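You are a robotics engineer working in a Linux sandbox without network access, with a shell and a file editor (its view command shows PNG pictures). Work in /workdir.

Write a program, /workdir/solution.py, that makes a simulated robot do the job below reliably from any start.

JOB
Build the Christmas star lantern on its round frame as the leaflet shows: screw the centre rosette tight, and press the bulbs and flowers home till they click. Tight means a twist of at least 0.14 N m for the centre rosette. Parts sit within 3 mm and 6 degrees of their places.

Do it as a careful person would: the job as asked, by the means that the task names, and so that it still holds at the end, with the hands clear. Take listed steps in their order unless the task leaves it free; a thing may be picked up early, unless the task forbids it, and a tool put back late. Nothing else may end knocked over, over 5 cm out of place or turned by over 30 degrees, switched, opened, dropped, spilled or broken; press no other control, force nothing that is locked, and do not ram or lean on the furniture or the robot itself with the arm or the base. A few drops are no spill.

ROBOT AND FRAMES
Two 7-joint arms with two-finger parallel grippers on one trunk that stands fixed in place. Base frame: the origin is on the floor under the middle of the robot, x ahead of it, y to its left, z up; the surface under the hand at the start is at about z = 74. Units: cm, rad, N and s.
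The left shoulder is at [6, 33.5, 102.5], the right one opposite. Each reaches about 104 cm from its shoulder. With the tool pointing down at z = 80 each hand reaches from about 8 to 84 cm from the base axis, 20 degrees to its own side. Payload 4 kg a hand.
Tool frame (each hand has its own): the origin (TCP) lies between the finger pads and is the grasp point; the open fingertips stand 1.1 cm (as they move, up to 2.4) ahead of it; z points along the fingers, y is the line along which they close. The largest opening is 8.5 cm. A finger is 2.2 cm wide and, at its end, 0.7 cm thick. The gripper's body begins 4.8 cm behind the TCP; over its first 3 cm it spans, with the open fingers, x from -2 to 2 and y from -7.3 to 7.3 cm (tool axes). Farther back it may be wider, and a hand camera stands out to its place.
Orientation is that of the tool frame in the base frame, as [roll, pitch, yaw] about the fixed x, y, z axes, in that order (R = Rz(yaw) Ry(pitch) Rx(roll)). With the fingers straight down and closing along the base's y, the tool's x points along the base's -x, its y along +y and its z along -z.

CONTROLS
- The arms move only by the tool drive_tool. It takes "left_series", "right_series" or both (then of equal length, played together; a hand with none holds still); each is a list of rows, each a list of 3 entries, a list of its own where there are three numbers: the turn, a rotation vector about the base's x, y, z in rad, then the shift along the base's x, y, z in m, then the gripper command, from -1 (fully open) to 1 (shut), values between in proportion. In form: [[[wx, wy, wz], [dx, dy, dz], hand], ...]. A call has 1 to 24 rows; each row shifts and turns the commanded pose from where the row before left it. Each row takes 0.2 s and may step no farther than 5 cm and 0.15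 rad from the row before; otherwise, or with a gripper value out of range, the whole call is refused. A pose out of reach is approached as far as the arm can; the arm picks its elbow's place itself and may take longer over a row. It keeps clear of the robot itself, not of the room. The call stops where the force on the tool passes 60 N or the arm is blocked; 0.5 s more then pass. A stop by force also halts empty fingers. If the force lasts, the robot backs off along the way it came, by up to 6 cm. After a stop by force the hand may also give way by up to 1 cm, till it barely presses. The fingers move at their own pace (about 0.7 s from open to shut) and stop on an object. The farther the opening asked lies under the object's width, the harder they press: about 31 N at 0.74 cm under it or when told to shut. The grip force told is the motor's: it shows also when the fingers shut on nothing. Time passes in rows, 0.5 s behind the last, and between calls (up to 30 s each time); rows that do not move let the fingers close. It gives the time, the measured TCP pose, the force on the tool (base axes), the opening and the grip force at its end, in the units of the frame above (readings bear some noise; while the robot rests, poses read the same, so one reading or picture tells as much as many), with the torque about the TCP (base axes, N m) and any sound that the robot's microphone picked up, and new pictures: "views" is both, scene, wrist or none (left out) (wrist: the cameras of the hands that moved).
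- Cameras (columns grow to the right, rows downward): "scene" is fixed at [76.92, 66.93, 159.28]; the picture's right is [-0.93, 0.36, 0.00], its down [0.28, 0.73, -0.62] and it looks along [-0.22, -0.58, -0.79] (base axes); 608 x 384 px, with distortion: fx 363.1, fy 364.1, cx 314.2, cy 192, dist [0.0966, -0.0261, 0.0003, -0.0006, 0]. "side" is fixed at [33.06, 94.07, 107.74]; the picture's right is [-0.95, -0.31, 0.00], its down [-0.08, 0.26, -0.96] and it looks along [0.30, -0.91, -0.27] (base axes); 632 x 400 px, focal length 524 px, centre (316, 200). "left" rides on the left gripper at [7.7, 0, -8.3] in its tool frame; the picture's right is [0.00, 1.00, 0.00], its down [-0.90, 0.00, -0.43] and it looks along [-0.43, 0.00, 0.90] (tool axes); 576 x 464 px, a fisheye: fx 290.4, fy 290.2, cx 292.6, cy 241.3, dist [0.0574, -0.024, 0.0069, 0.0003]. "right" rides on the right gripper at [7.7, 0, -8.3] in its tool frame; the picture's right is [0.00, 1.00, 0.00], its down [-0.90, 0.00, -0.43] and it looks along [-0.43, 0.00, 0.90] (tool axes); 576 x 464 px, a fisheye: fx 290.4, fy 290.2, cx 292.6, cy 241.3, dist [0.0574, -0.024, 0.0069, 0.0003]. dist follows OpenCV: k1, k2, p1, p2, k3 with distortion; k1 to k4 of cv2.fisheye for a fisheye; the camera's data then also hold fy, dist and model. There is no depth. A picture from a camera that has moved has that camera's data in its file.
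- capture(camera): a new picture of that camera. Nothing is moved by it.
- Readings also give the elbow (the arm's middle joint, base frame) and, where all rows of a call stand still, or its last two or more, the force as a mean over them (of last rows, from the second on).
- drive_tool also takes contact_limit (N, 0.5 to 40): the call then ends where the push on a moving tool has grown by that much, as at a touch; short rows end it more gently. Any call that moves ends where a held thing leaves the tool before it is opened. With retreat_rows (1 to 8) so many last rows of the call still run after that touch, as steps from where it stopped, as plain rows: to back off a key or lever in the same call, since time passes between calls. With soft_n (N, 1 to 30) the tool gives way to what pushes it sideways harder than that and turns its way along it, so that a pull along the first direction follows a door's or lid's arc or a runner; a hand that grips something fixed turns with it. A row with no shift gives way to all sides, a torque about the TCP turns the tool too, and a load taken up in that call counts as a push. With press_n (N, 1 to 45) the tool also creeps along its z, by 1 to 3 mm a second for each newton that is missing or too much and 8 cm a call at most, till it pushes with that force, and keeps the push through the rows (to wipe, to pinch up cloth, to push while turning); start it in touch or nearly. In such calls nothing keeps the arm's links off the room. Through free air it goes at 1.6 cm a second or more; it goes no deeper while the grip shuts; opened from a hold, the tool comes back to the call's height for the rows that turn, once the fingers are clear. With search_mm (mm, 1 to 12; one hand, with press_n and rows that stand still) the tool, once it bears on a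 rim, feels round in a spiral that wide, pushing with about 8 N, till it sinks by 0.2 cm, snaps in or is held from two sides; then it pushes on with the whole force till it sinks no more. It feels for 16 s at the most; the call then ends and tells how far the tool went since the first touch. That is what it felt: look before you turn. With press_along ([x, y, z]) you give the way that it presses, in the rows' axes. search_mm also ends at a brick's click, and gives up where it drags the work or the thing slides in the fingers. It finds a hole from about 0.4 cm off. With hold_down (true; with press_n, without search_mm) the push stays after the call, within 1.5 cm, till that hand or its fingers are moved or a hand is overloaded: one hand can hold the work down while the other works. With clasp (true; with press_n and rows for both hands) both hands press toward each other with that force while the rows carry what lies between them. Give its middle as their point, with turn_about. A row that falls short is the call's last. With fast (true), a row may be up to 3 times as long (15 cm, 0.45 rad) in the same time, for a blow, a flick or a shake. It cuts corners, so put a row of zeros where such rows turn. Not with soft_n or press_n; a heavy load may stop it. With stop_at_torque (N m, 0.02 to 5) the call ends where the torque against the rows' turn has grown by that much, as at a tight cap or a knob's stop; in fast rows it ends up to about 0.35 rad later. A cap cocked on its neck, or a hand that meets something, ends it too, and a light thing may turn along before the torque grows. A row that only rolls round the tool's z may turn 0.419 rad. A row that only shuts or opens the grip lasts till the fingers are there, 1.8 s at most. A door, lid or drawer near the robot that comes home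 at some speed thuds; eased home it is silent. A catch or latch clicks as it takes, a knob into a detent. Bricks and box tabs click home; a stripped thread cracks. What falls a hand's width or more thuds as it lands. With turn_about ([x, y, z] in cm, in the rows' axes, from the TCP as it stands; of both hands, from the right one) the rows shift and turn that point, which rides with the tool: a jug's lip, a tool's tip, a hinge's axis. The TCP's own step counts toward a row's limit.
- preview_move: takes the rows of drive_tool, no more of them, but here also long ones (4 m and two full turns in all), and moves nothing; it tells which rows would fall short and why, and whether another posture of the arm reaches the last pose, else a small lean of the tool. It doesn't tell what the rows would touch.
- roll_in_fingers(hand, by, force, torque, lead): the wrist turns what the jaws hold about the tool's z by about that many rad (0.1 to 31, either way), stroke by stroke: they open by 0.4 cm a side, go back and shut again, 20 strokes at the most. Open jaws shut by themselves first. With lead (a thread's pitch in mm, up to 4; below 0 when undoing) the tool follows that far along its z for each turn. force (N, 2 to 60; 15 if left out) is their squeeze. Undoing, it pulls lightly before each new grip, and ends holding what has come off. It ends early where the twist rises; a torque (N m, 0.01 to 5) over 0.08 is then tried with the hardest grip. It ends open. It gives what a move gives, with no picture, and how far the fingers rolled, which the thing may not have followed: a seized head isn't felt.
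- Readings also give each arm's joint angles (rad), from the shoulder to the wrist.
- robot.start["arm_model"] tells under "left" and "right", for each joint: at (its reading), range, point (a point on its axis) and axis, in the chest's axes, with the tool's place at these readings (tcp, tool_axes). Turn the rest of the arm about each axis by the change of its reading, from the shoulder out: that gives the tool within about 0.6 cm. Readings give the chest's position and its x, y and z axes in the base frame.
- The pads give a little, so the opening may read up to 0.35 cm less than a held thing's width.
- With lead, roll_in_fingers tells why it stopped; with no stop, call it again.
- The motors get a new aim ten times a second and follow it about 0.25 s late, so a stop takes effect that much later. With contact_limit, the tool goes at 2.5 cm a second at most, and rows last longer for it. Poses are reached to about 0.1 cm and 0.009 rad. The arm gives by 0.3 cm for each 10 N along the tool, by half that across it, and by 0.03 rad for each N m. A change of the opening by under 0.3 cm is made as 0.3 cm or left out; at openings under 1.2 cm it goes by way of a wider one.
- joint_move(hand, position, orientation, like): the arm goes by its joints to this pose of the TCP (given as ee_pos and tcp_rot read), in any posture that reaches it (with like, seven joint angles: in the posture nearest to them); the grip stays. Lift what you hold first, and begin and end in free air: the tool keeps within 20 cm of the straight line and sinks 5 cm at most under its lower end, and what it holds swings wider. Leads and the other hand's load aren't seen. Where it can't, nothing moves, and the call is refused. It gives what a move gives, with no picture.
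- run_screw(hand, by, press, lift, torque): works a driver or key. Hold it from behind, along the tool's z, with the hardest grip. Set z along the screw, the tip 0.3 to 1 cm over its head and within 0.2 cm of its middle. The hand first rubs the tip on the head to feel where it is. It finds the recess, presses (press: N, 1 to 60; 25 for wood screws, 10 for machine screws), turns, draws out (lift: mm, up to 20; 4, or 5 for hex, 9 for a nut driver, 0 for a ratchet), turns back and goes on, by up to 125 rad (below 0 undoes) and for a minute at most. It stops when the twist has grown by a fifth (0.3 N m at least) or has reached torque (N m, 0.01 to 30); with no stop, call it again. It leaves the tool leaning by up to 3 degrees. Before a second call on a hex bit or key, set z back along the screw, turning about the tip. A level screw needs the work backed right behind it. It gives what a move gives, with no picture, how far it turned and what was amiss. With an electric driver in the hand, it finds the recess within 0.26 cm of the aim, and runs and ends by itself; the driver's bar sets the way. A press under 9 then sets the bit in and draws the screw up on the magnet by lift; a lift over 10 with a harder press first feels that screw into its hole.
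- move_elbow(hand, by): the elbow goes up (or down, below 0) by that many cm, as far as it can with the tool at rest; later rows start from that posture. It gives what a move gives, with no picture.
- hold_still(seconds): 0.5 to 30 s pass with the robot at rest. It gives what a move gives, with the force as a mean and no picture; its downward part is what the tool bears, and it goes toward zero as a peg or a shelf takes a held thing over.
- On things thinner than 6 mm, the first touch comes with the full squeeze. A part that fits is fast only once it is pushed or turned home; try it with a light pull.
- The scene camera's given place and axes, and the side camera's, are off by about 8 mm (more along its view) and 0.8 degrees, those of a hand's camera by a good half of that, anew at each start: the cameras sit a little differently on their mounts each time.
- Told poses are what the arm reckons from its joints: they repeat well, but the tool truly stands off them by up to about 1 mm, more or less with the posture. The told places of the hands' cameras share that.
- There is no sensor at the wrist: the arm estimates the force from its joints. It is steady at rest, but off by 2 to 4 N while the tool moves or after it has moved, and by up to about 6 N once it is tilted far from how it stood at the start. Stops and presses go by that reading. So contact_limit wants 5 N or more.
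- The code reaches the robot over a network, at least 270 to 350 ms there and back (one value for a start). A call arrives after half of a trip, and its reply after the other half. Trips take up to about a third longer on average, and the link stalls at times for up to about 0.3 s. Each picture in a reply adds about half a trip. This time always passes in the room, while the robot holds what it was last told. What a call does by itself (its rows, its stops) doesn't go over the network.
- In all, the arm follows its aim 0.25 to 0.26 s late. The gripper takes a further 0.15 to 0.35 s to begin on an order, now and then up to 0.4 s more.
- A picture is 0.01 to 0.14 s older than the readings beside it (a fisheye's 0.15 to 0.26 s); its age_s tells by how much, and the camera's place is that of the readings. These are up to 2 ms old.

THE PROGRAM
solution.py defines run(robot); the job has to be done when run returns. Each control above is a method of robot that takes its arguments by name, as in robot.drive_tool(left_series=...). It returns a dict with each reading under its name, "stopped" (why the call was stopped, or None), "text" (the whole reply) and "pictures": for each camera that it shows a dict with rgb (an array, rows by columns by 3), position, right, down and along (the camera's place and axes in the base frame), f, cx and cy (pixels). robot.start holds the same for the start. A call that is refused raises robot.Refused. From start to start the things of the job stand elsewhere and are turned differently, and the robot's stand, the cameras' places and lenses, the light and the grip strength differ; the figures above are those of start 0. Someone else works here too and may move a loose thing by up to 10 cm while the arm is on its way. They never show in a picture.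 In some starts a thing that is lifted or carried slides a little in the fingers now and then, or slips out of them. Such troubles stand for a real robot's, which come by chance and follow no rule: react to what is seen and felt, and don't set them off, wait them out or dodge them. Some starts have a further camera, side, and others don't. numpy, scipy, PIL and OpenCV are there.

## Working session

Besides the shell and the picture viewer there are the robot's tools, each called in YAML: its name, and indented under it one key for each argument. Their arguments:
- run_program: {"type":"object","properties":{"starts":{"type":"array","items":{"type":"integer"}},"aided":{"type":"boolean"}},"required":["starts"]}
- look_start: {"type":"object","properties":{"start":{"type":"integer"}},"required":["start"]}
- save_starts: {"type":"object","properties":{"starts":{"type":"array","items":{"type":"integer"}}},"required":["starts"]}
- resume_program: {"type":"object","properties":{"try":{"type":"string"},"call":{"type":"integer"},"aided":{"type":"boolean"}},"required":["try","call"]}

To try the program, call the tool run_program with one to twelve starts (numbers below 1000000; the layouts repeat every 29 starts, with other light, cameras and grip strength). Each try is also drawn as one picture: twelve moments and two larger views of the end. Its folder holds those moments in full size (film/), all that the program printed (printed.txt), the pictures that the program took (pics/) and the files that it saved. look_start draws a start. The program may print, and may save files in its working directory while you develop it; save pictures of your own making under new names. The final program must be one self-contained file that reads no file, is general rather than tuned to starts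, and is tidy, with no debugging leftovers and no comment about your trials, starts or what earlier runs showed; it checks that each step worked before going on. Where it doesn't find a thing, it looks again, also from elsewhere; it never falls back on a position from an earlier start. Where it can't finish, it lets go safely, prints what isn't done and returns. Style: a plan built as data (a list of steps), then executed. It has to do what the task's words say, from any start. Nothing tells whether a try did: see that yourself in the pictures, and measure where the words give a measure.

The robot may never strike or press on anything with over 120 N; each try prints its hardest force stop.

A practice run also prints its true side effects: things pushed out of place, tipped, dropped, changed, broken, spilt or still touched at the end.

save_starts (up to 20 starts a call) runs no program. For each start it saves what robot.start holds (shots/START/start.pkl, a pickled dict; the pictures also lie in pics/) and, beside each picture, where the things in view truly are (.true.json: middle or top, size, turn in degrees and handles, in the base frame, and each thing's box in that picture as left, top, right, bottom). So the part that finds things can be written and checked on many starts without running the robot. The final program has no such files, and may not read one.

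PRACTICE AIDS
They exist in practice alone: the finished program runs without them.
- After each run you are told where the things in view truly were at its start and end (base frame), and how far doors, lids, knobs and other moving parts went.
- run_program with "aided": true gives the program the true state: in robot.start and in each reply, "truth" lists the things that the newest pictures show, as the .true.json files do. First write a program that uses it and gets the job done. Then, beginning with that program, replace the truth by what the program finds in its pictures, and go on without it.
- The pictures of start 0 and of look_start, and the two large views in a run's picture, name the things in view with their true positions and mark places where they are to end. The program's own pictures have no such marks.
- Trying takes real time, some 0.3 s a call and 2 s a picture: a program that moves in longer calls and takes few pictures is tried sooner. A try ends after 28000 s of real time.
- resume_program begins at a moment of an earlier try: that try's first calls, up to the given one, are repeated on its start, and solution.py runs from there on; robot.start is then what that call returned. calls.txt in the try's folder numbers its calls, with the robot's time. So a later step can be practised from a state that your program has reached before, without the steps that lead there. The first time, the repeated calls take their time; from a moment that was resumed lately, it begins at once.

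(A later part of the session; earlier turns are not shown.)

run_program:
  starts: [3000,3001,3002,3003,3004,3005,3006,3007,3008,3009,3010,3011]

```text
start 3000: the program ran to its end; ended at 884 s after 468 calls; force stops 0; side effects: none; picture: runs/039_start3000/film.png
truly, at the start (base frame, cm): round lantern frame middle [60.3, 10.7, 76.1], turned -87.0 degrees; star point middle [52.6, 49.4, 75.4], turned -91.0 degrees; star point middle [52.9, 41.0, 75.4], turned -88.0 degrees; star point middle [53.2, 32.5, 75.4], turned -85.0 degrees; star point middle [66.4, 45.8, 75.4], turned 89.0 degrees; star point middle [66.7, 37.2, 75.4], turned 92.0 degrees; lantern bulb middle [70.7, -11.2, 77.0], turned -87.0 degrees; shell flower middle [51.8, -13.1, 75.5], turned -87.0 degrees; lantern bulb middle [70.9, -15.7, 77.0], turned -87.0 degrees; shell flower middle [52.2, -21.1, 75.5], turned -87.0 degrees; lantern bulb middle [71.1, -20.2, 77.0], turned -87.0 degrees; shell flower middle [52.6, -29.1, 75.5], turned -87.0 degrees; lantern bulb middle [71.4, -24.7, 77.0], turned -87.0 degrees; shell flower middle [61.3, -12.7, 75.5], turned -87.0 degrees; lantern bulb middle [71.6, -29.2, 77.0], turned -87.0 degrees; shell flower middle [61.7, -20.7, 75.5], turned -87.0 degrees
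truly, at the end (base frame, cm): round lantern frame middle [60.3, 10.7, 76.1], turned -88.0 degrees; star point middle [62.1, 3.4, 76.2], turned -159.0 degrees; star point middle [67.1, 10.9, 76.2], turned -87.0 degrees; star point middle [53.3, 5.8, 76.2], turned 129.0 degrees; star point middle [52.9, 14.9, 76.2], turned 57.0 degrees; star point middle [61.4, 18.1, 76.2], turned -15.0 degrees; lantern bulb middle [61.7, 4.4, 78.2], turned -67.0 degrees; shell flower middle [48.6, 10.2, 76.3], turned -87.0 degrees; lantern bulb middle [54.2, 6.5, 78.2], turned -64.0 degrees; shell flower middle [56.5, 0.2, 76.3], turned -87.0 degrees; lantern bulb middle [53.8, 14.3, 78.2], turned -61.0 degrees; shell flower middle [68.4, 4.7, 76.3], turned -88.0 degrees; lantern bulb middle [61.1, 17.0, 78.2], turned -43.0 degrees; shell flower middle [55.6, 20.7, 76.3], turned -43.0 degrees; lantern bulb middle [65.9, 10.9, 78.2], turned -41.0 degrees; shell flower middle [67.8, 17.3, 76.3], turned -43.0 degrees
done: take the hands away

start 3001: the program ran to its end; ended at 926 s after 475 calls; force stops 0; side effects: none; picture: runs/039_start3001/film.png
truly, at the start (base frame, cm): round lantern frame middle [59.7, 10.7, 76.1], turned -86.0 degrees; star point middle [52.6, 50.6, 75.4], turned -94.0 degrees; star point middle [52.4, 42.1, 75.4], turned -91.0 degrees; star point middle [52.2, 33.7, 75.4], turned -88.0 degrees; star point middle [66.2, 46.1, 75.4], turned 86.0 degrees; star point middle [66.0, 37.5, 75.4], turned 89.0 degrees; lantern bulb middle [68.8, -11.2, 77.0], turned -84.0 degrees; shell flower middle [50.0, -14.3, 75.5], turned -84.0 degrees; lantern bulb middle [69.3, -15.6, 77.0], turned -84.0 degrees; shell flower middle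 [50.9, -22.2, 75.5], turned -84.0 degrees; lantern bulb middle [69.8, -20.1, 77.0], turned -84.0 degrees; shell flower middle [51.8, -30.2, 75.5], turned -84.0 degrees; lantern bulb middle [70.3, -24.6, 77.0], turned -84.0 degrees; shell flower middle [59.5, -13.2, 75.5], turned -84.0 degrees; lantern bulb middle [70.8, -29.0, 77.0], turned -84.0 degrees; shell flower middle [60.4, -21.2, 75.5], turned -84.0 degrees
truly, at the end (base frame, cm): round lantern frame middle [59.5, 10.5, 76.1], turned -86.0 degrees; star point middle [61.5, 3.3, 76.2], turned -158.0 degrees; star point middle [66.4, 10.9, 76.2], turned -86.0 degrees; star point middle [52.6, 5.5, 76.2], turned 129.0 degrees; star point middle [52.1, 14.6, 76.2], turned 58.0 degrees; star point middle [60.6, 17.9, 76.2], turned -14.0 degrees; lantern bulb middle [61.1, 4.3, 78.2], turned -63.0 degrees; shell flower middle [47.9, 9.8, 76.3], turned -86.0 degrees; lantern bulb middle [53.5, 6.2, 78.2], turned -59.0 degrees; shell flower middle [55.9, 0.0, 76.3], turned -86.0 degrees; lantern bulb middle [53.1, 14.0, 78.2], turned -57.0 degrees; shell flower middle [67.8, 4.7, 76.3], turned 3.0 degrees; lantern bulb middle [60.3, 16.8, 78.2], turned -55.0 degrees; shell flower middle [67.0, 17.3, 76.3], turned -42.0 degrees; lantern bulb middle [65.2, 10.9, 78.2], turned -49.0 degrees; shell flower middle [54.7, 20.5, 76.3], turned -41.0 degrees
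done: take the hands away

start 3002: the program ran to its end; ended at 900 s after 485 calls; force stops 0; side effects: none; picture: runs/039_start3002/film.png
truly, at the start (base frame, cm): round lantern frame middle [70.8, 5.5, 76.1], turned -90.0 degrees; star point middle [63.9, 45.4, 75.4], turned -90.0 degrees; star point middle [64.3, 37.0, 75.4], turned -87.0 degrees; star point middle [64.7, 28.6, 75.4], turned -84.0 degrees; star point middle [77.8, 42.0, 75.4], turned 90.0 degrees; star point middle [78.2, 33.4, 75.4], turned 93.0 degrees; lantern bulb middle [79.3, -18.3, 77.0], turned -97.0 degrees; shell flower middle [60.4, -17.1, 75.5], turned -97.0 degrees; lantern bulb middle [78.8, -22.7, 77.0], turned -97.0 degrees; shell flower middle [59.4, -25.1, 75.5], turned -97.0 degrees; lantern bulb middle [78.3, -27.2, 77.0], turned -97.0 degrees; shell flower middle [58.5, -33.0, 75.5], turned -97.0 degrees; lantern bulb middle [77.8, -31.7, 77.0], turned -97.0 degrees; shell flower middle [69.8, -18.2, 75.5], turned -97.0 degrees; lantern bulb middle [77.3, -36.2, 77.0], turned -97.0 degrees; shell flower middle [68.9, -26.1, 75.5], turned -97.0 degrees
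truly, at the end (base frame, cm): round lantern frame middle [70.7, 5.5, 76.1], turned -89.0 degrees; star point middle [72.3, -1.9, 76.2], turned -161.0 degrees; star point middle [77.6, 5.5, 76.2], turned -89.0 degrees; star point middle [72.1, 12.9, 76.2], turned -17.0 degrees; star point middle [63.7, 0.9, 76.2], turned 127.0 degrees; star point middle [63.6, 10.0, 76.2], turned 54.0 degrees; lantern bulb middle [71.9, -0.8, 78.2], turned -78.0 degrees; shell flower middle [59.0, 5.4, 76.3], turned -89.0 degrees; lantern bulb middle [64.5, 1.5, 78.2], turned -76.0 degrees; shell flower middle [66.6, -4.8, 76.3], turned -45.0 degrees; lantern bulb middle [64.5, 9.3, 78.2], turned -58.0 degrees; shell flower middle [78.6, -0.8, 76.3], turned -45.0 degrees; lantern bulb middle [76.4, 5.5, 78.2], turned -66.0 degrees; shell flower middle [78.5, 11.9, 76.3], turned -89.0 degrees; lantern bulb middle [71.8, 11.8, 78.2], turned -69.0 degrees; shell flower middle [66.4, 15.7, 76.3], turned -45.0 degrees
lay star point 2: something is in the fingers' way at the star point
done: take the hands away

start 3003: the program ran to its end; ended at 921 s after 476 calls; force stops 0; side effects: none; picture: runs/039_start3003/film.png
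truly, at the start (base frame, cm): round lantern frame middle [64.5, -0.3, 76.1], turned -87.0 degrees; star point middle [57.9, 41.4, 75.4], turned -86.0 degrees; star point middle [58.9, 33.0, 75.4], turned -83.0 degrees; star point middle [60.0, 24.6, 75.4], turned -80.0 degrees; star point middle [72.0, 39.0, 75.4], turned 94.0 degrees; star point middle [73.1, 30.4, 75.4], turned 97.0 degrees; lantern bulb middle [74.9, -23.9, 77.0], turned -89.0 degrees; shell flower middle [55.9, -25.3, 75.5], turned -89.0 degrees; lantern bulb middle [75.0, -28.4, 77.0], turned -89.0 degrees; shell flower middle [56.1, -33.3, 75.5], turned -89.0 degrees; lantern bulb middle [75.1, -32.9, 77.0], turned -89.0 degrees; shell flower middle [56.3, -41.3, 75.5], turned -89.0 degrees; lantern bulb middle [75.2, -37.4, 77.0], turned -89.0 degrees; shell flower middle [65.4, -25.1, 75.5], turned -89.0 degrees; lantern bulb middle [75.3, -41.9, 77.0], turned -89.0 degrees; shell flower middle [65.6, -33.1, 75.5], turned -89.0 degrees
truly, at the end (base frame, cm): round lantern frame middle [64.2, -0.5, 76.1], turned -87.0 degrees; star point middle [71.0, -0.2, 76.2], turned -87.0 degrees; star point middle [57.2, -5.3, 76.2], turned 129.0 degrees; star point middle [66.0, -7.8, 76.2], turned -160.0 degrees; star point middle [65.3, 7.0, 76.2], turned -16.0 degrees; star point middle [56.8, 3.7, 76.2], turned 56.0 degrees; lantern bulb middle [65.6, -6.7, 78.2], turned -83.0 degrees; shell flower middle [60.4, -11.0, 76.3], turned -88.0 degrees; lantern bulb middle [57.7, 3.1, 78.2], turned -38.0 degrees; shell flower middle [72.3, -6.5, 76.3], turned -88.0 degrees; lantern bulb middle [69.8, -0.2, 78.2], turned -43.0 degrees; shell flower middle [52.5, -1.0, 76.3], turned -42.0 degrees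; lantern bulb middle [65.0, 5.8, 78.2], turned -59.0 degrees; shell flower middle [59.4, 9.6, 76.3], turned -43.0 degrees; lantern bulb middle [58.1, -4.7, 78.2], turned -64.0 degrees; shell flower middle [71.7, 6.2, 76.3], turned -43.0 degrees
lay star point 2: the star point is no longer where it was seen
done: take the hands away

start 3004: the program ran to its end; ended at 897 s after 465 calls; force stops 0; side effects: none; picture: runs/039_start3004/film.png
truly, at the start (base frame, cm): round lantern frame middle [64.6, -5.2, 76.1], turned -91.0 degrees; star point middle [57.3, 34.8, 75.4], turned -92.0 degrees; star point middle [57.4, 26.4, 75.4], turned -89.0 degrees; star point middle [57.5, 17.9, 75.4], turned -86.0 degrees; star point middle [71.0, 30.9, 75.4], turned 88.0 degrees; star point middle [71.1, 22.2, 75.4], turned 91.0 degrees; lantern bulb middle [74.5, -28.2, 77.0], turned -91.0 degrees; shell flower middle [55.5, -29.0, 75.5], turned -91.0 degrees; lantern bulb middle [74.5, -32.7, 77.0], turned -91.0 degrees; shell flower middle [55.4, -37.0, 75.5], turned -91.0 degrees; lantern bulb middle [74.4, -37.2, 77.0], turned -91.0 degrees; shell flower middle [55.4, -45.0, 75.5], turned -91.0 degrees; lantern bulb middle [74.4, -41.7, 77.0], turned -91.0 degrees; shell flower middle [65.0, -29.1, 75.5], turned -91.0 degrees; lantern bulb middle [74.4, -46.2, 77.0], turned -91.0 degrees; shell flower middle [64.9, -37.1, 75.5], turned -91.0 degrees
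truly, at the end (base frame, cm): round lantern frame middle [64.6, -5.3, 76.1], turned -91.0 degrees; star point middle [71.4, -5.5, 76.2], turned -91.0 degrees; star point middle [57.3, -9.7, 76.2], turned 125.0 degrees; star point middle [65.9, -12.7, 76.2], turned -163.0 degrees; star point middle [66.2, 2.0, 76.2], turned -19.0 degrees; star point middle [57.5, -0.7, 76.2], turned 53.0 degrees; lantern bulb middle [58.4, -1.3, 78.2], turned -52.0 degrees; shell flower middle [60.1, -15.5, 76.3], turned -90.0 degrees; lantern bulb middle [70.3, -5.4, 78.2], turned -62.0 degrees; shell flower middle [72.3, -11.8, 76.3], turned -91.0 degrees; lantern bulb middle [65.8, 0.9, 78.2], turned -63.0 degrees; shell flower middle [52.9, -5.1, 76.3], turned -46.0 degrees; lantern bulb middle [58.2, -9.1, 78.2], turned -90.0 degrees; shell flower middle [60.5, 5.0, 76.3], turned -46.0 degrees; lantern bulb middle [65.6, -11.6, 78.2], turned -59.0 degrees; shell flower middle [72.5, 0.9, 76.3], turned -46.0 degrees
done: take the hands away

start 3005: the program ran to its end; ended at 874 s after 480 calls; force stops 0; side effects: none; picture: runs/039_start3005/film.png
truly, at the start (base frame, cm): round lantern frame middle [65.4, 10.4, 76.1], turned -87.0 degrees; star point middle [60.3, 50.1, 75.4], turned -94.0 degrees; star point middle [60.1, 41.7, 75.4], turned -91.0 degrees; star point middle [60.0, 33.3, 75.4], turned -88.0 degrees; star point middle [73.9, 45.8, 75.4], turned 86.0 degrees; star point middle [73.8, 37.1, 75.4], turned 89.0 degrees; lantern bulb middle [72.9, -11.6, 77.0], turned -88.0 degrees; shell flower middle [54.0, -13.2, 75.5], turned -88.0 degrees; lantern bulb middle [73.1, -16.1, 77.0], turned -88.0 degrees; shell flower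 middle [54.2, -21.2, 75.5], turned -88.0 degrees; lantern bulb middle [73.2, -20.6, 77.0], turned -88.0 degrees; shell flower middle [54.5, -29.2, 75.5], turned -88.0 degrees; lantern bulb middle [73.4, -25.1, 77.0], turned -88.0 degrees; shell flower middle [63.5, -12.9, 75.5], turned -88.0 degrees; lantern bulb middle [73.5, -29.6, 77.0], turned -88.0 degrees; shell flower middle [63.7, -20.9, 75.5], turned -88.0 degrees
truly, at the end (base frame, cm): round lantern frame middle [65.4, 10.3, 76.1], turned -87.0 degrees; star point middle [67.2, 3.0, 76.2], turned -159.0 degrees; star point middle [66.5, 17.7, 76.2], turned -15.0 degrees; star point middle [72.2, 10.6, 76.2], turned -87.0 degrees; star point middle [58.4, 5.4, 76.2], turned 129.0 degrees; star point middle [58.0, 14.5, 76.2], turned 57.0 degrees; lantern bulb middle [66.8, 4.1, 78.2], turned -66.0 degrees; shell flower middle [53.7, 9.7, 76.3], turned -43.0 degrees; lantern bulb middle [59.3, 6.1, 78.2], turned -64.0 degrees; shell flower middle [61.6, -0.2, 76.3], turned -87.0 degrees; lantern bulb middle [58.9, 13.9, 78.2], turned -61.0 degrees; shell flower middle [73.5, 4.3, 76.3], turned -42.0 degrees; lantern bulb middle [66.2, 16.6, 78.2], turned -43.0 degrees; shell flower middle [72.9, 17.0, 76.3], turned -42.0 degrees; lantern bulb middle [71.0, 10.6, 78.2], turned -55.0 degrees; shell flower middle [60.6, 20.4, 76.3], turned -43.0 degrees
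done: take the hands away

start 3006: the program ran to its end; ended at 885 s after 473 calls; force stops 0; side effects: none; picture: runs/039_start3006/film.png
truly, at the start (base frame, cm): round lantern frame middle [64.8, 15.3, 76.1], turned -88.0 degrees; star point middle [59.1, 56.0, 75.4], turned -98.0 degrees; star point middle [58.3, 47.6, 75.4], turned -95.0 degrees; star point middle [57.5, 39.2, 75.4], turned -92.0 degrees; star point middle [72.3, 50.7, 75.4], turned 82.0 degrees; star point middle [71.5, 42.0, 75.4], turned 85.0 degrees; lantern bulb middle [75.3, -7.3, 77.0], turned -91.0 degrees; shell flower middle [56.3, -8.0, 75.5], turned -91.0 degrees; lantern bulb middle [75.2, -11.8, 77.0], turned -91.0 degrees; shell flower middle [56.1, -16.0, 75.5], turned -91.0 degrees; lantern bulb middle [75.1, -16.3, 77.0], turned -91.0 degrees; shell flower middle [56.0, -24.0, 75.5], turned -91.0 degrees; lantern bulb middle [75.1, -20.8, 77.0], turned -91.0 degrees; shell flower middle [65.8, -8.1, 75.5], turned -91.0 degrees; lantern bulb middle [75.0, -25.3, 77.0], turned -91.0 degrees; shell flower middle [65.6, -16.1, 75.5], turned -91.0 degrees
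truly, at the end (base frame, cm): round lantern frame middle [64.7, 15.3, 76.1], turned -88.0 degrees; star point middle [66.4, 8.0, 76.2], turned -160.0 degrees; star point middle [65.9, 22.6, 76.2], turned -16.0 degrees; star point middle [71.5, 15.4, 76.2], turned -88.0 degrees; star point middle [57.7, 10.4, 76.2], turned 128.0 degrees; star point middle [57.4, 19.6, 76.2], turned 55.0 degrees; lantern bulb middle [66.0, 9.0, 78.2], turned -71.0 degrees; shell flower middle [53.0, 14.9, 76.3], turned -89.0 degrees; lantern bulb middle [58.6, 11.2, 78.2], turned -68.0 degrees; shell flower middle [60.8, 4.9, 76.3], turned -44.0 degrees; lantern bulb middle [58.4, 19.0, 78.2], turned -65.0 degrees; shell flower middle [72.7, 9.2, 76.3], turned -43.0 degrees; lantern bulb middle [65.7, 21.6, 78.2], turned -61.0 degrees; shell flower middle [72.3, 21.9, 76.3], turned -43.0 degrees; lantern bulb middle [70.4, 15.4, 78.2], turned -59.0 degrees; shell flower middle [60.2, 25.4, 76.3], turned -43.0 degrees
done: take the hands away

start 3007: the program ran to its end; ended at 907 s after 485 calls; force stops 0; side effects: none; picture: runs/039_start3007/film.png
truly, at the start (base frame, cm): round lantern frame middle [65.4, 6.3, 76.1], turned -91.0 degrees; star point middle [59.3, 47.1, 75.4], turned -98.0 degrees; star point middle [58.6, 38.7, 75.4], turned -95.0 degrees; star point middle [58.0, 30.3, 75.4], turned -92.0 degrees; star point middle [72.6, 42.0, 75.4], turned 82.0 degrees; star point middle [71.9, 33.3, 75.4], turned 85.0 degrees; lantern bulb middle [72.3, -17.5, 77.0], turned -91.0 degrees; shell flower middle [53.3, -18.2, 75.5], turned -91.0 degrees; lantern bulb middle [72.2, -22.0, 77.0], turned -91.0 degrees; shell flower middle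 [53.2, -26.2, 75.5], turned -91.0 degrees; lantern bulb middle [72.2, -26.5, 77.0], turned -91.0 degrees; shell flower middle [53.0, -34.2, 75.5], turned -91.0 degrees; lantern bulb middle [72.1, -31.0, 77.0], turned -91.0 degrees; shell flower middle [62.8, -18.4, 75.5], turned -91.0 degrees; lantern bulb middle [72.0, -35.5, 77.0], turned -91.0 degrees; shell flower middle [62.7, -26.4, 75.5], turned -91.0 degrees
truly, at the end (base frame, cm): round lantern frame middle [65.4, 6.4, 76.1], turned -91.0 degrees; star point middle [66.8, -1.0, 76.2], turned -163.0 degrees; star point middle [67.0, 13.7, 76.2], turned -19.0 degrees; star point middle [72.2, 6.3, 76.2], turned -91.0 degrees; star point middle [58.1, 1.9, 76.2], turned 125.0 degrees; star point middle [58.3, 11.0, 76.2], turned 53.0 degrees; lantern bulb middle [66.4, 0.1, 78.2], turned -74.0 degrees; shell flower middle [73.1, -0.1, 76.3], turned -91.0 degrees; lantern bulb middle [59.1, 2.6, 78.2], turned -71.0 degrees; shell flower middle [53.7, 6.6, 76.3], turned -91.0 degrees; lantern bulb middle [59.2, 10.3, 78.2], turned -54.0 degrees; shell flower middle [61.0, -3.8, 76.3], turned -91.0 degrees; lantern bulb middle [66.6, 12.6, 78.2], turned -50.0 degrees; shell flower middle [73.3, 12.6, 76.3], turned -91.0 degrees; lantern bulb middle [71.1, 6.3, 78.2], turned -62.0 degrees; shell flower middle [61.3, 16.7, 76.3], turned -46.0 degrees
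lay star point 4: the star point is no longer where it was seen
done: take the hands away

start 3008: the program ran to its end; ended at 861 s after 463 calls; force stops 0; side effects: none; picture: runs/039_start3008/film.png
truly, at the start (base frame, cm): round lantern frame middle [59.5, -5.6, 76.1], turned -90.0 degrees; star point middle [52.6, 33.2, 75.4], turned -91.0 degrees; star point middle [52.8, 24.8, 75.4], turned -88.0 degrees; star point middle [53.1, 16.3, 75.4], turned -85.0 degrees; star point middle [66.4, 29.5, 75.4], turned 89.0 degrees; star point middle [66.6, 20.9, 75.4], turned 92.0 degrees; lantern bulb middle [71.6, -30.0, 77.0], turned -98.0 degrees; shell flower middle [52.7, -28.2, 75.5], turned -98.0 degrees; lantern bulb middle [71.0, -34.4, 77.0], turned -98.0 degrees; shell flower middle [51.5, -36.1, 75.5], turned -98.0 degrees; lantern bulb middle [70.3, -38.9, 77.0], turned -98.0 degrees; shell flower middle [50.4, -44.1, 75.5], turned -98.0 degrees; lantern bulb middle [69.7, -43.3, 77.0], turned -98.0 degrees; shell flower middle [62.1, -29.6, 75.5], turned -98.0 degrees; lantern bulb middle [69.0, -47.8, 77.0], turned -98.0 degrees; shell flower middle [60.9, -37.5, 75.5], turned -98.0 degrees
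truly, at the end (base frame, cm): round lantern frame middle [59.5, -5.7, 76.1], turned -90.0 degrees; star point middle [66.4, -5.7, 76.2], turned -90.0 degrees; star point middle [52.3, -10.3, 76.2], turned 125.0 degrees; star point middle [61.0, -13.1, 76.2], turned -162.0 degrees; star point middle [61.1, 1.7, 76.2], turned -18.0 degrees; star point middle [52.4, -1.2, 76.2], turned 54.0 degrees; lantern bulb middle [60.6, -12.0, 78.2], turned -81.0 degrees; shell flower middle [47.8, -5.7, 76.3], turned -90.0 degrees; lantern bulb middle [53.3, -9.6, 78.2], turned -78.0 degrees; shell flower middle [55.2, -16.0, 76.3], turned -135.0 degrees; lantern bulb middle [53.3, -1.8, 78.2], turned -60.0 degrees; shell flower middle [67.3, -12.1, 76.3], turned -45.0 degrees; lantern bulb middle [60.7, 0.5, 78.2], turned -72.0 degrees; shell flower middle [67.4, 0.6, 76.3], turned -45.0 degrees; lantern bulb middle [65.2, -5.8, 78.2], turned -52.0 degrees; shell flower middle [55.3, 4.5, 76.3], turned -45.0 degrees
done: take the hands away

start 3009: the program ran to its end; ended at 935 s after 489 calls; force stops 0; side effects: none; picture: runs/039_start3009/film.png
truly, at the start (base frame, cm): round lantern frame middle [65.5, 5.5, 76.1], turned -90.0 degrees; star point middle [59.8, 45.6, 75.4], turned -95.0 degrees; star point middle [59.5, 37.2, 75.4], turned -92.0 degrees; star point middle [59.2, 28.7, 75.4], turned -89.0 degrees; star point middle [73.3, 41.0, 75.4], turned 85.0 degrees; star point middle [73.0, 32.3, 75.4], turned 88.0 degrees; lantern bulb middle [75.7, -20.0, 77.0], turned -95.0 degrees; shell flower middle [56.7, -19.2, 75.5], turned -95.0 degrees; lantern bulb middle [75.3, -24.5, 77.0], turned -95.0 degrees; shell flower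 middle [55.9, -27.1, 75.5], turned -95.0 degrees; lantern bulb middle [74.8, -28.9, 77.0], turned -95.0 degrees; shell flower middle [55.1, -35.1, 75.5], turned -95.0 degrees; lantern bulb middle [74.4, -33.4, 77.0], turned -95.0 degrees; shell flower middle [66.1, -20.1, 75.5], turned -95.0 degrees; lantern bulb middle [74.0, -37.9, 77.0], turned -95.0 degrees; shell flower middle [65.4, -28.0, 75.5], turned -95.0 degrees
truly, at the end (base frame, cm): round lantern frame middle [65.5, 5.5, 76.1], turned -90.0 degrees; star point middle [66.9, -1.9, 76.2], turned -162.0 degrees; star point middle [58.3, 0.9, 76.2], turned 126.0 degrees; star point middle [72.3, 5.5, 76.2], turned -90.0 degrees; star point middle [58.3, 10.0, 76.2], turned 54.0 degrees; star point middle [67.0, 12.9, 76.2], turned -18.0 degrees; lantern bulb middle [59.2, 1.6, 78.2], turned -75.0 degrees; shell flower middle [53.7, 5.5, 76.3], turned -44.0 degrees; lantern bulb middle [59.2, 9.4, 78.2], turned -57.0 degrees; shell flower middle [61.2, -4.8, 76.3], turned -45.0 degrees; lantern bulb middle [66.6, -0.8, 78.2], turned -92.0 degrees; shell flower middle [73.3, -0.8, 76.3], turned -45.0 degrees; lantern bulb middle [66.6, 11.8, 78.2], turned -54.0 degrees; shell flower middle [73.3, 11.9, 76.3], turned -45.0 degrees; lantern bulb middle [71.1, 5.5, 78.2], turned -66.0 degrees; shell flower middle [61.2, 15.8, 76.3], turned -44.0 degrees
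press bulb 3 home: the bulb is not between the fingers
done: take the hands away

start 3010: the program ran to its end; ended at 908 s after 485 calls; force stops 0; side effects: none; picture: runs/039_start3010/film.png
truly, at the start (base frame, cm): round lantern frame middle [65.0, 15.1, 76.1], turned -91.0 degrees; star point middle [58.1, 56.4, 75.4], turned -87.0 degrees; star point middle [59.0, 48.0, 75.4], turned -84.0 degrees; star point middle [59.9, 39.7, 75.4], turned -81.0 degrees; star point middle [72.2, 53.8, 75.4], turned 93.0 degrees; star point middle [73.1, 45.2, 75.4], turned 96.0 degrees; lantern bulb middle [76.1, -8.2, 77.0], turned -92.0 degrees; shell flower middle [57.0, -8.6, 75.5], turned -92.0 degrees; lantern bulb middle [75.9, -12.7, 77.0], turned -92.0 degrees; shell flower middle [56.8, -16.6, 75.5], turned -92.0 degrees; lantern bulb middle [75.8, -17.2, 77.0], turned -92.0 degrees; shell flower middle [56.5, -24.6, 75.5], turned -92.0 degrees; lantern bulb middle [75.6, -21.7, 77.0], turned -92.0 degrees; shell flower middle [66.5, -8.9, 75.5], turned -92.0 degrees; lantern bulb middle [75.5, -26.2, 77.0], turned -92.0 degrees; shell flower middle [66.3, -16.9, 75.5], turned -92.0 degrees
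truly, at the end (base frame, cm): round lantern frame middle [64.9, 15.0, 76.1], turned -91.0 degrees; star point middle [66.2, 7.7, 76.2], turned -163.0 degrees; star point middle [66.5, 22.4, 76.2], turned -19.0 degrees; star point middle [71.8, 14.9, 76.2], turned -91.0 degrees; star point middle [57.7, 10.6, 76.2], turned 125.0 degrees; star point middle [57.9, 19.7, 76.2], turned 53.0 degrees; lantern bulb middle [65.9, 8.7, 78.2], turned -72.0 degrees; shell flower middle [53.2, 15.3, 76.3], turned -46.0 degrees; lantern bulb middle [58.6, 11.3, 78.2], turned -71.0 degrees; shell flower middle [60.4, 4.9, 76.3], turned -46.0 degrees; lantern bulb middle [58.7, 19.1, 78.2], turned -66.0 degrees; shell flower middle [72.6, 8.5, 76.3], turned -46.0 degrees; lantern bulb middle [66.2, 21.3, 78.2], turned -66.0 degrees; shell flower middle [72.9, 21.2, 76.3], turned -46.0 degrees; lantern bulb middle [70.6, 14.9, 78.2], turned -48.0 degrees; shell flower middle [60.9, 25.4, 76.3], turned -47.0 degrees
press flower 3 home: the flower is no longer where it was seen
done: take the hands away

start 3011: the program ran to its end; ended at 951 s after 493 calls; force stops 0; side effects: none; picture: runs/039_start3011/film.png
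truly, at the start (base frame, cm): round lantern frame middle [65.2, 4.3, 76.1], turned -92.0 degrees; star point middle [59.3, 45.8, 75.4], turned -91.0 degrees; star point middle [59.6, 37.4, 75.4], turned -88.0 degrees; star point middle [59.9, 28.9, 75.4], turned -85.0 degrees; star point middle [73.2, 42.2, 75.4], turned 89.0 degrees; star point middle [73.4, 33.5, 75.4], turned 92.0 degrees; lantern bulb middle [75.2, -19.8, 77.0], turned -93.0 degrees; shell flower middle [56.2, -19.9, 75.5], turned -93.0 degrees; lantern bulb middle [75.0, -24.3, 77.0], turned -93.0 degrees; shell flower middle [55.8, -27.8, 75.5], turned -93.0 degrees; lantern bulb middle [74.7, -28.8, 77.0], turned -93.0 degrees; shell flower middle [55.4, -35.8, 75.5], turned -93.0 degrees; lantern bulb middle [74.5, -33.3, 77.0], turned -93.0 degrees; shell flower middle [65.6, -20.3, 75.5], turned -93.0 degrees; lantern bulb middle [74.3, -37.8, 77.0], turned -93.0 degrees; shell flower middle [65.2, -28.3, 75.5], turned -93.0 degrees
truly, at the end (base frame, cm): round lantern frame middle [65.2, 4.2, 76.1], turned -92.0 degrees; star point middle [66.5, -3.1, 76.2], turned -164.0 degrees; star point middle [72.0, 4.1, 76.2], turned -92.0 degrees; star point middle [57.9, -0.1, 76.2], turned 124.0 degrees; star point middle [58.2, 9.0, 76.2], turned 52.0 degrees; star point middle [66.8, 11.6, 76.2], turned -20.0 degrees; lantern bulb middle [66.2, -2.1, 78.2], turned -75.0 degrees; shell flower middle [53.5, 4.5, 76.3], turned -46.0 degrees; lantern bulb middle [58.8, 0.5, 78.2], turned -73.0 degrees; shell flower middle [60.7, -5.9, 76.3], turned -46.0 degrees; lantern bulb middle [59.1, 8.3, 78.2], turned -56.0 degrees; shell flower middle [72.8, -2.3, 76.3], turned -46.0 degrees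; lantern bulb middle [70.9, 4.1, 78.2], turned -65.0 degrees; shell flower middle [61.2, 14.6, 76.3], turned -47.0 degrees; lantern bulb middle [66.5, 10.5, 78.2], turned -53.0 degrees; shell flower middle [73.2, 10.4, 76.3], turned -47.0 degrees
lay star point 5: the star point is no longer where it was seen
done: take the hands away
```

```bash
cd /workdir && ls && ls dev && cat dev/l.sh && python dev/anom.py '039*' | head -80
```

```text
__pycache__
dev
pics
runs
shots
solution.py
start0
anom.py
ba.py
ba2.py
base.py
build.sh
cal0.npy
cal1.npy
cam.py
crop.py
crops.py
data.py
e1.py
e10.py
e11.py
e12.py
e2.py
e3.py
e4.py
e5.py
e6.py
e7.py
e8.py
e9.py
ed.py
exp.sh
final.py
held_truth.py
l.sh
lib.py
m1.png
m2.png
mont.py
old
p1_vision.py
p2_things.py
p3_arms.py
p4_job.py
p8_drag.py
p9_debug.py
pics.py
shape.py
sol_027.py
sol_032_clean.py
sum.sh
t_held.py
t_held2.py
t_last.py
t_leaf.py
t_look.py
t_loose.py
t_mask.py
t_ros.py
t_ros2.py
t_shape.py
t_sits.py
t_spin.py
t_spot.py
t_x.py
truth.py
xhelp.py
#!/bin/sh
# l.sh RUN FROM TO
awk -v a=$2 -v b=$3 '{s=$0; sub(/^ *\[/,"",s); n=s+0; if(n>=a&&n<=b) print}' /workdir/runs/$1/log.txt | cut -c1-${4:-230}
== /workdir/runs/039_start3000
  [27] follow [59.72 10.6  75.52] y2.9 l0.0 support=0.98 seen=0.56 moved=[ 0.39  0.05  0.01 -0.    0.    0.7 ]
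  [41] held [59.52 10.42 79.76] y2.5 l0.0 support=0.86 seen=0.95 shares=[0.69 0.92 0.92 0.77] moved=[-0.49 -0.06 -0.32  0.01  0.06  0.41] opening=4.37
  [187] last [59.4  10.56 77.31] y2.1 l0.0 support=0.54 seen=1. shares=[1.   0.24] moved=[-0.17  0.04  0.   -0.   -0.   -0.83]
  [219] held [67.73 17.27 77.  ] y70.0 l0.0 support=0.92 seen=1. shares=[1.   0.86] moved=[-0.02 -0.03 -0.33 -0.12  0.04  0.3 ] opening=4.27
== /workdir/runs/039_start3001
  [121] searched [53.47  6.39 75.58] y-140.3 l0.3 gap=0.08 hand=F[-0.65, 0.62, 8.78] w4.64 [-140.5   14.9    0. ] the left tool went since the first touch: [-0.29, -0.01, -1.63] | stopped in
  [171] held [54.02  6.55 79.77] y40.1 l0.0 support=0.7 seen=1. shares=[1.   0.51] moved=[-0.07 -0.25 -0.32 -0.    0.    0.27] opening=5.28
  [176] searched [58.7  10.4  77.27] y39.4 l1.4 gap=0.17 hand=F[-1.39, -1.35, 9.15] w5.28 [39.  21.6 -0.1] the right tool went since the first touch: [-0.13, -0.13, -0.01] | stopped in row 8
  [219] held [63.07 12.81 79.79] y63.6 l0.0 support=0.94 seen=1. shares=[1.   0.89] moved=[ 0.05 -0.16 -0.32 -0.29  0.44 -8.12] opening=4.24
  [349] last [ 71.08 -29.07  74.9 ] y0.0 l0.0 support=0.53 seen=1. shares=[0.53] moved=[ 0.2   0.04  0.   -0.    0.    0.03]
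== /workdir/runs/039_start3002
[60 t123 cpu15] lay star point 2: something is in the fingers' way at the star point
  [367] held [71.54  2.5  81.33] y30.6 l0.0 support=0.48 seen=1. shares=[0.48] moved=[ 0.15 -0.04 -0.   -0.09  0.08 -0.  ] opening=2.
== /workdir/runs/039_start3003
  [57] near [72.48 40.3  74.67] y-175.6 l3.0 support=0.11 seen=1. shares=[0.19 0.   0.21 0.  ]
[57 t126 cpu16] lay star point 2: the star point is no longer where it was seen
  [179] held [58.84 -4.24 79.75] y39.4 l0.0 support=0.74 seen=1. shares=[1.   0.56] moved=[-0.02 -0.07 -0.31 -0.22 -0.18  0.41] opening=5.28
  [184] searched [63.21 -0.53 77.29] y38.9 l1.4 gap=0.18 hand=F[0.7, -0.72, 6.16] w5.28 [38.4 21.5  0.2] the right tool went since the first touch: [-0.3, -0.25, -0.02] | stopped in row 8 (r
== /workdir/runs/039_start3004
  [226] follow [63.38 -5.27 75.34] y-0.7 l0.0 support=0.9 seen=0.63 moved=[-0.41  0.06 -0.06 -0.    0.   -0.04]
  [253] follow [63.41 -5.26 75.34] y-0.7 l0.0 support=0.88 seen=0.66 moved=[-0.44 -0.03 -0.06 -0.    0.   -0.15]
  [342] last [ 74.58 -32.79  74.81] y0.4 l0.0 support=0.5 seen=1. shares=[0.5] moved=[ 0.06 -0.07  0.   -0.   -0.    0.38]
  [359] follow [63.36 -5.39 75.34] y-0.7 l0.0 support=0.85 seen=0.6 moved=[-0.37 -0.04 -0.07 -0.    0.   -0.06]
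  [368] last [ 74.68 -37.24  74.81] y-0.0 l0.0 support=0.49 seen=1. shares=[0.49] moved=[ 0.19 -0.09 -0.    0.    0.   -0.  ]
  [385] follow [63.42 -5.36 75.36] y-0.7 l0.0 support=0.86 seen=0.64 moved=[-0.37 -0.08 -0.04 -0.    0.   -0.15]
  [411] follow [63.35 -5.32 75.37] y-0.6 l0.0 support=0.87 seen=0.71 moved=[-0.42 -0.09 -0.04 -0.    0.   -0.14]
  [420] last [ 74.61 -41.75  74.81] y-0.0 l0.0 support=0.54 seen=1. shares=[0.54] moved=[ 0.2  -0.06 -0.    0.   -0.   -0.  ]
  [425] held [ 52.98 -11.09  81.26] y20.4 l0.0 support=0.51 seen=1. shares=[0.51] moved=[ 0.24  0.01 -0.   -0.34 -0.19  0.  ] opening=1.99
  [446] last [ 74.3  -46.23  74.81] y0.3 l0.0 support=0.53 seen=1. shares=[0.53] moved=[ 0.03 -0.05  0.   -0.   -0.    0.35]
== /workdir/runs/039_start3005
  [153] sits [59.03 13.9  75.48] y147.1 l0.0 support=0.63 seen=1. shares=[0.75 0.85 0.65 0.51] off=[ 0.09 -0.07  0.  ]
  [286] pushed [53.73  9.94 79.55] y42.3 l180.0 gap=-0.21 hand=F[-2.81, -5.09, 15.8] w0.0 [42.3 -0.   0. ] heard: snap
  [357] last [ 73.53 -29.48  74.88] y-0.1 l0.0 support=0.46 seen=1. shares=[0.46] moved=[-0.03 -0.    0.    0.   -0.   -0.12]
  [362] held [66.28  7.78 81.32] y33.1 l0.0 support=0.8 seen=1. shares=[0.8] moved=[ 0.35  0.17 -0.   -0.36  0.04 -0.  ] opening=2.
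  [388] held [62.14 12.81 81.44] y44.7 l0.0 support=0.85 seen=1. shares=[0.85] moved=[ 0.14  0.28 -0.   -0.03 -0.35  0.  ] opening=2.
== /workdir/runs/039_start3006
  [91] held [53.39 22.35 80.07] y146.8 l0.0 support=0.52 seen=0.99 shares=[0.16 0.77 0.76 0.41] moved=[ 0.1   0.01 -0.    0.02 -0.29  0.94] opening=4.6
  [459] held [61.41  5.62 81.4 ] y19.8 l0.0 support=0.48 seen=1. shares=[0.48] moved=[0.16 0.04 0.   0.05 0.39 0.  ] opening=2.
== /workdir/runs/039_start3007
  [107] near [75.01 41.62 74.63] y177.3 l2.2 support=0.08 seen=1. shares=[0.25 0.31 0.03 0.  ]
[107 t206 cpu30] lay star point 4: the star point is no longer where it was seen
  [362] last [ 72.16 -35.49  74.85] y-0.0 l0.0 support=0.43 seen=1. shares=[0.43] moved=[ 0.14  0.05  0.   -0.    0.   -0.02]
  [388] last [ 72.25 -31.01  74.85] y-0.0 l0.0 support=0.51 seen=1. shares=[0.51] moved=[ 0.15  0.06  0.   -0.    0.   -0.04]
== /workdir/runs/039_start3008
  [242] held [55.29  4.67 77.07] y67.5 l0.0 support=0.92 seen=1. shares=[1.   0.86] moved=[-0.03 -0.03 -0.33 -0.04  0.2   0.44] opening=4.28
== /workdir/runs/039_start3009
  [116] held [64.43  5.33 79.74] y-144.5 l0.0 support=0.84 seen=1. shares=[0.69 0.23 0.97 0.91] moved=[ 0.32  0.22 -0.32  0.   -0.21 -0.41] opening=4.44
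  [244] held [57.04 11.71 79.73] y80.3 l0.0 support=0.89 seen=1. shares=[1.   0.82] moved=[ 0.14  0.14 -0.32 -0.17 -0.22 12.65] opening=4.15
  [273] held [53.73  5.45 77.07] y67.5 l0.0 support=0.93 seen=1. shares=[1.   0.88] moved=[-0.06 -0.05 -0.33 -0.09  0.29 -0.13] opening=4.23
  [353] last [ 73.86 -37.88  74.92] y-0.1 l0.0 support=0.51 seen=1. shares=[0.51] moved=[-0.02 -0.04  0.    0.    0.   -0.13]
  [379] last [ 74.31 -33.39  74.92] y-0.1 l0.0 support=0.49 seen=1. shares=[0.49] moved=[ 0.01 -0.01  0.   -0.   -0.   -0.13]
  [405] last [ 74.83 -28.89  74.92] y-0.2 l0.0 support=0.26 seen=1. shares=[0.26] moved=[ 0.08  0.02  0.    0.    0.   -0.17]
[405 t812 cpu59] press bulb 3 home: the bulb is not between the fingers
  [418] last [ 75.4  -24.4   74.92] y0.0 l0.0 support=0.5 seen=1. shares=[0.5] moved=[ 0.21  0.03 -0.    0.    0.    0.02]
== /workdir/runs/039_start3010
  [262] near [56.96 -8.49 74.65] y20.5 l0.0 support=0. seen=1. shares=[0. 0.]
[262 t577 cpu47] press flower 3 home: the flower is no longer where it was seen
  [370] searched [70.54 14.84 76.05] y43.7 l0.8 gap=0. hand=F[-1.26, -0.18, 6.51] w1.98 [43.9 27.8  0. ] the right tool went since the first touch: [-0.19, -0.35, -0.96] | stopped in row 8 (
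== /workdir/runs/039_start3011
  [132] near [57.38 46.9  75.01] y-6.9 l2.2 support=0.06 seen=0.99 shares=[0.   0.31 0.05 0.04]
[132 t257 cpu36] lay star point 5: the star point is no longer where it was seen
  [226] held [68.92  6.19 80.5 ] y65.9 l0.0 support=0.89 seen=1. shares=[1.   0.82] moved=[-0.11 -0.01  0.39 -0.2   0.05  0.24] opening=4.28
  [242] pushed [72.36  9.82 79.64] y33.5 l158.6 gap=-0.02 hand=F[-9.84, -4.41, 15.84] w0.0 [33.5 21.4 -0.2]
  [243] pushed [72.34  9.8  79.54] y33.5 l158.5 gap=-0.12 hand=F[-13.69, -7.17, 23.77] w0.0 [33.5 21.5 -0.1] heard: snap
  [395] last [ 74.12 -37.78  74.94] y-0.0 l0.0 support=0.54 seen=1. shares=[0.54] moved=[-0.03 -0.02  0.   -0.    0.   -0.04]
```

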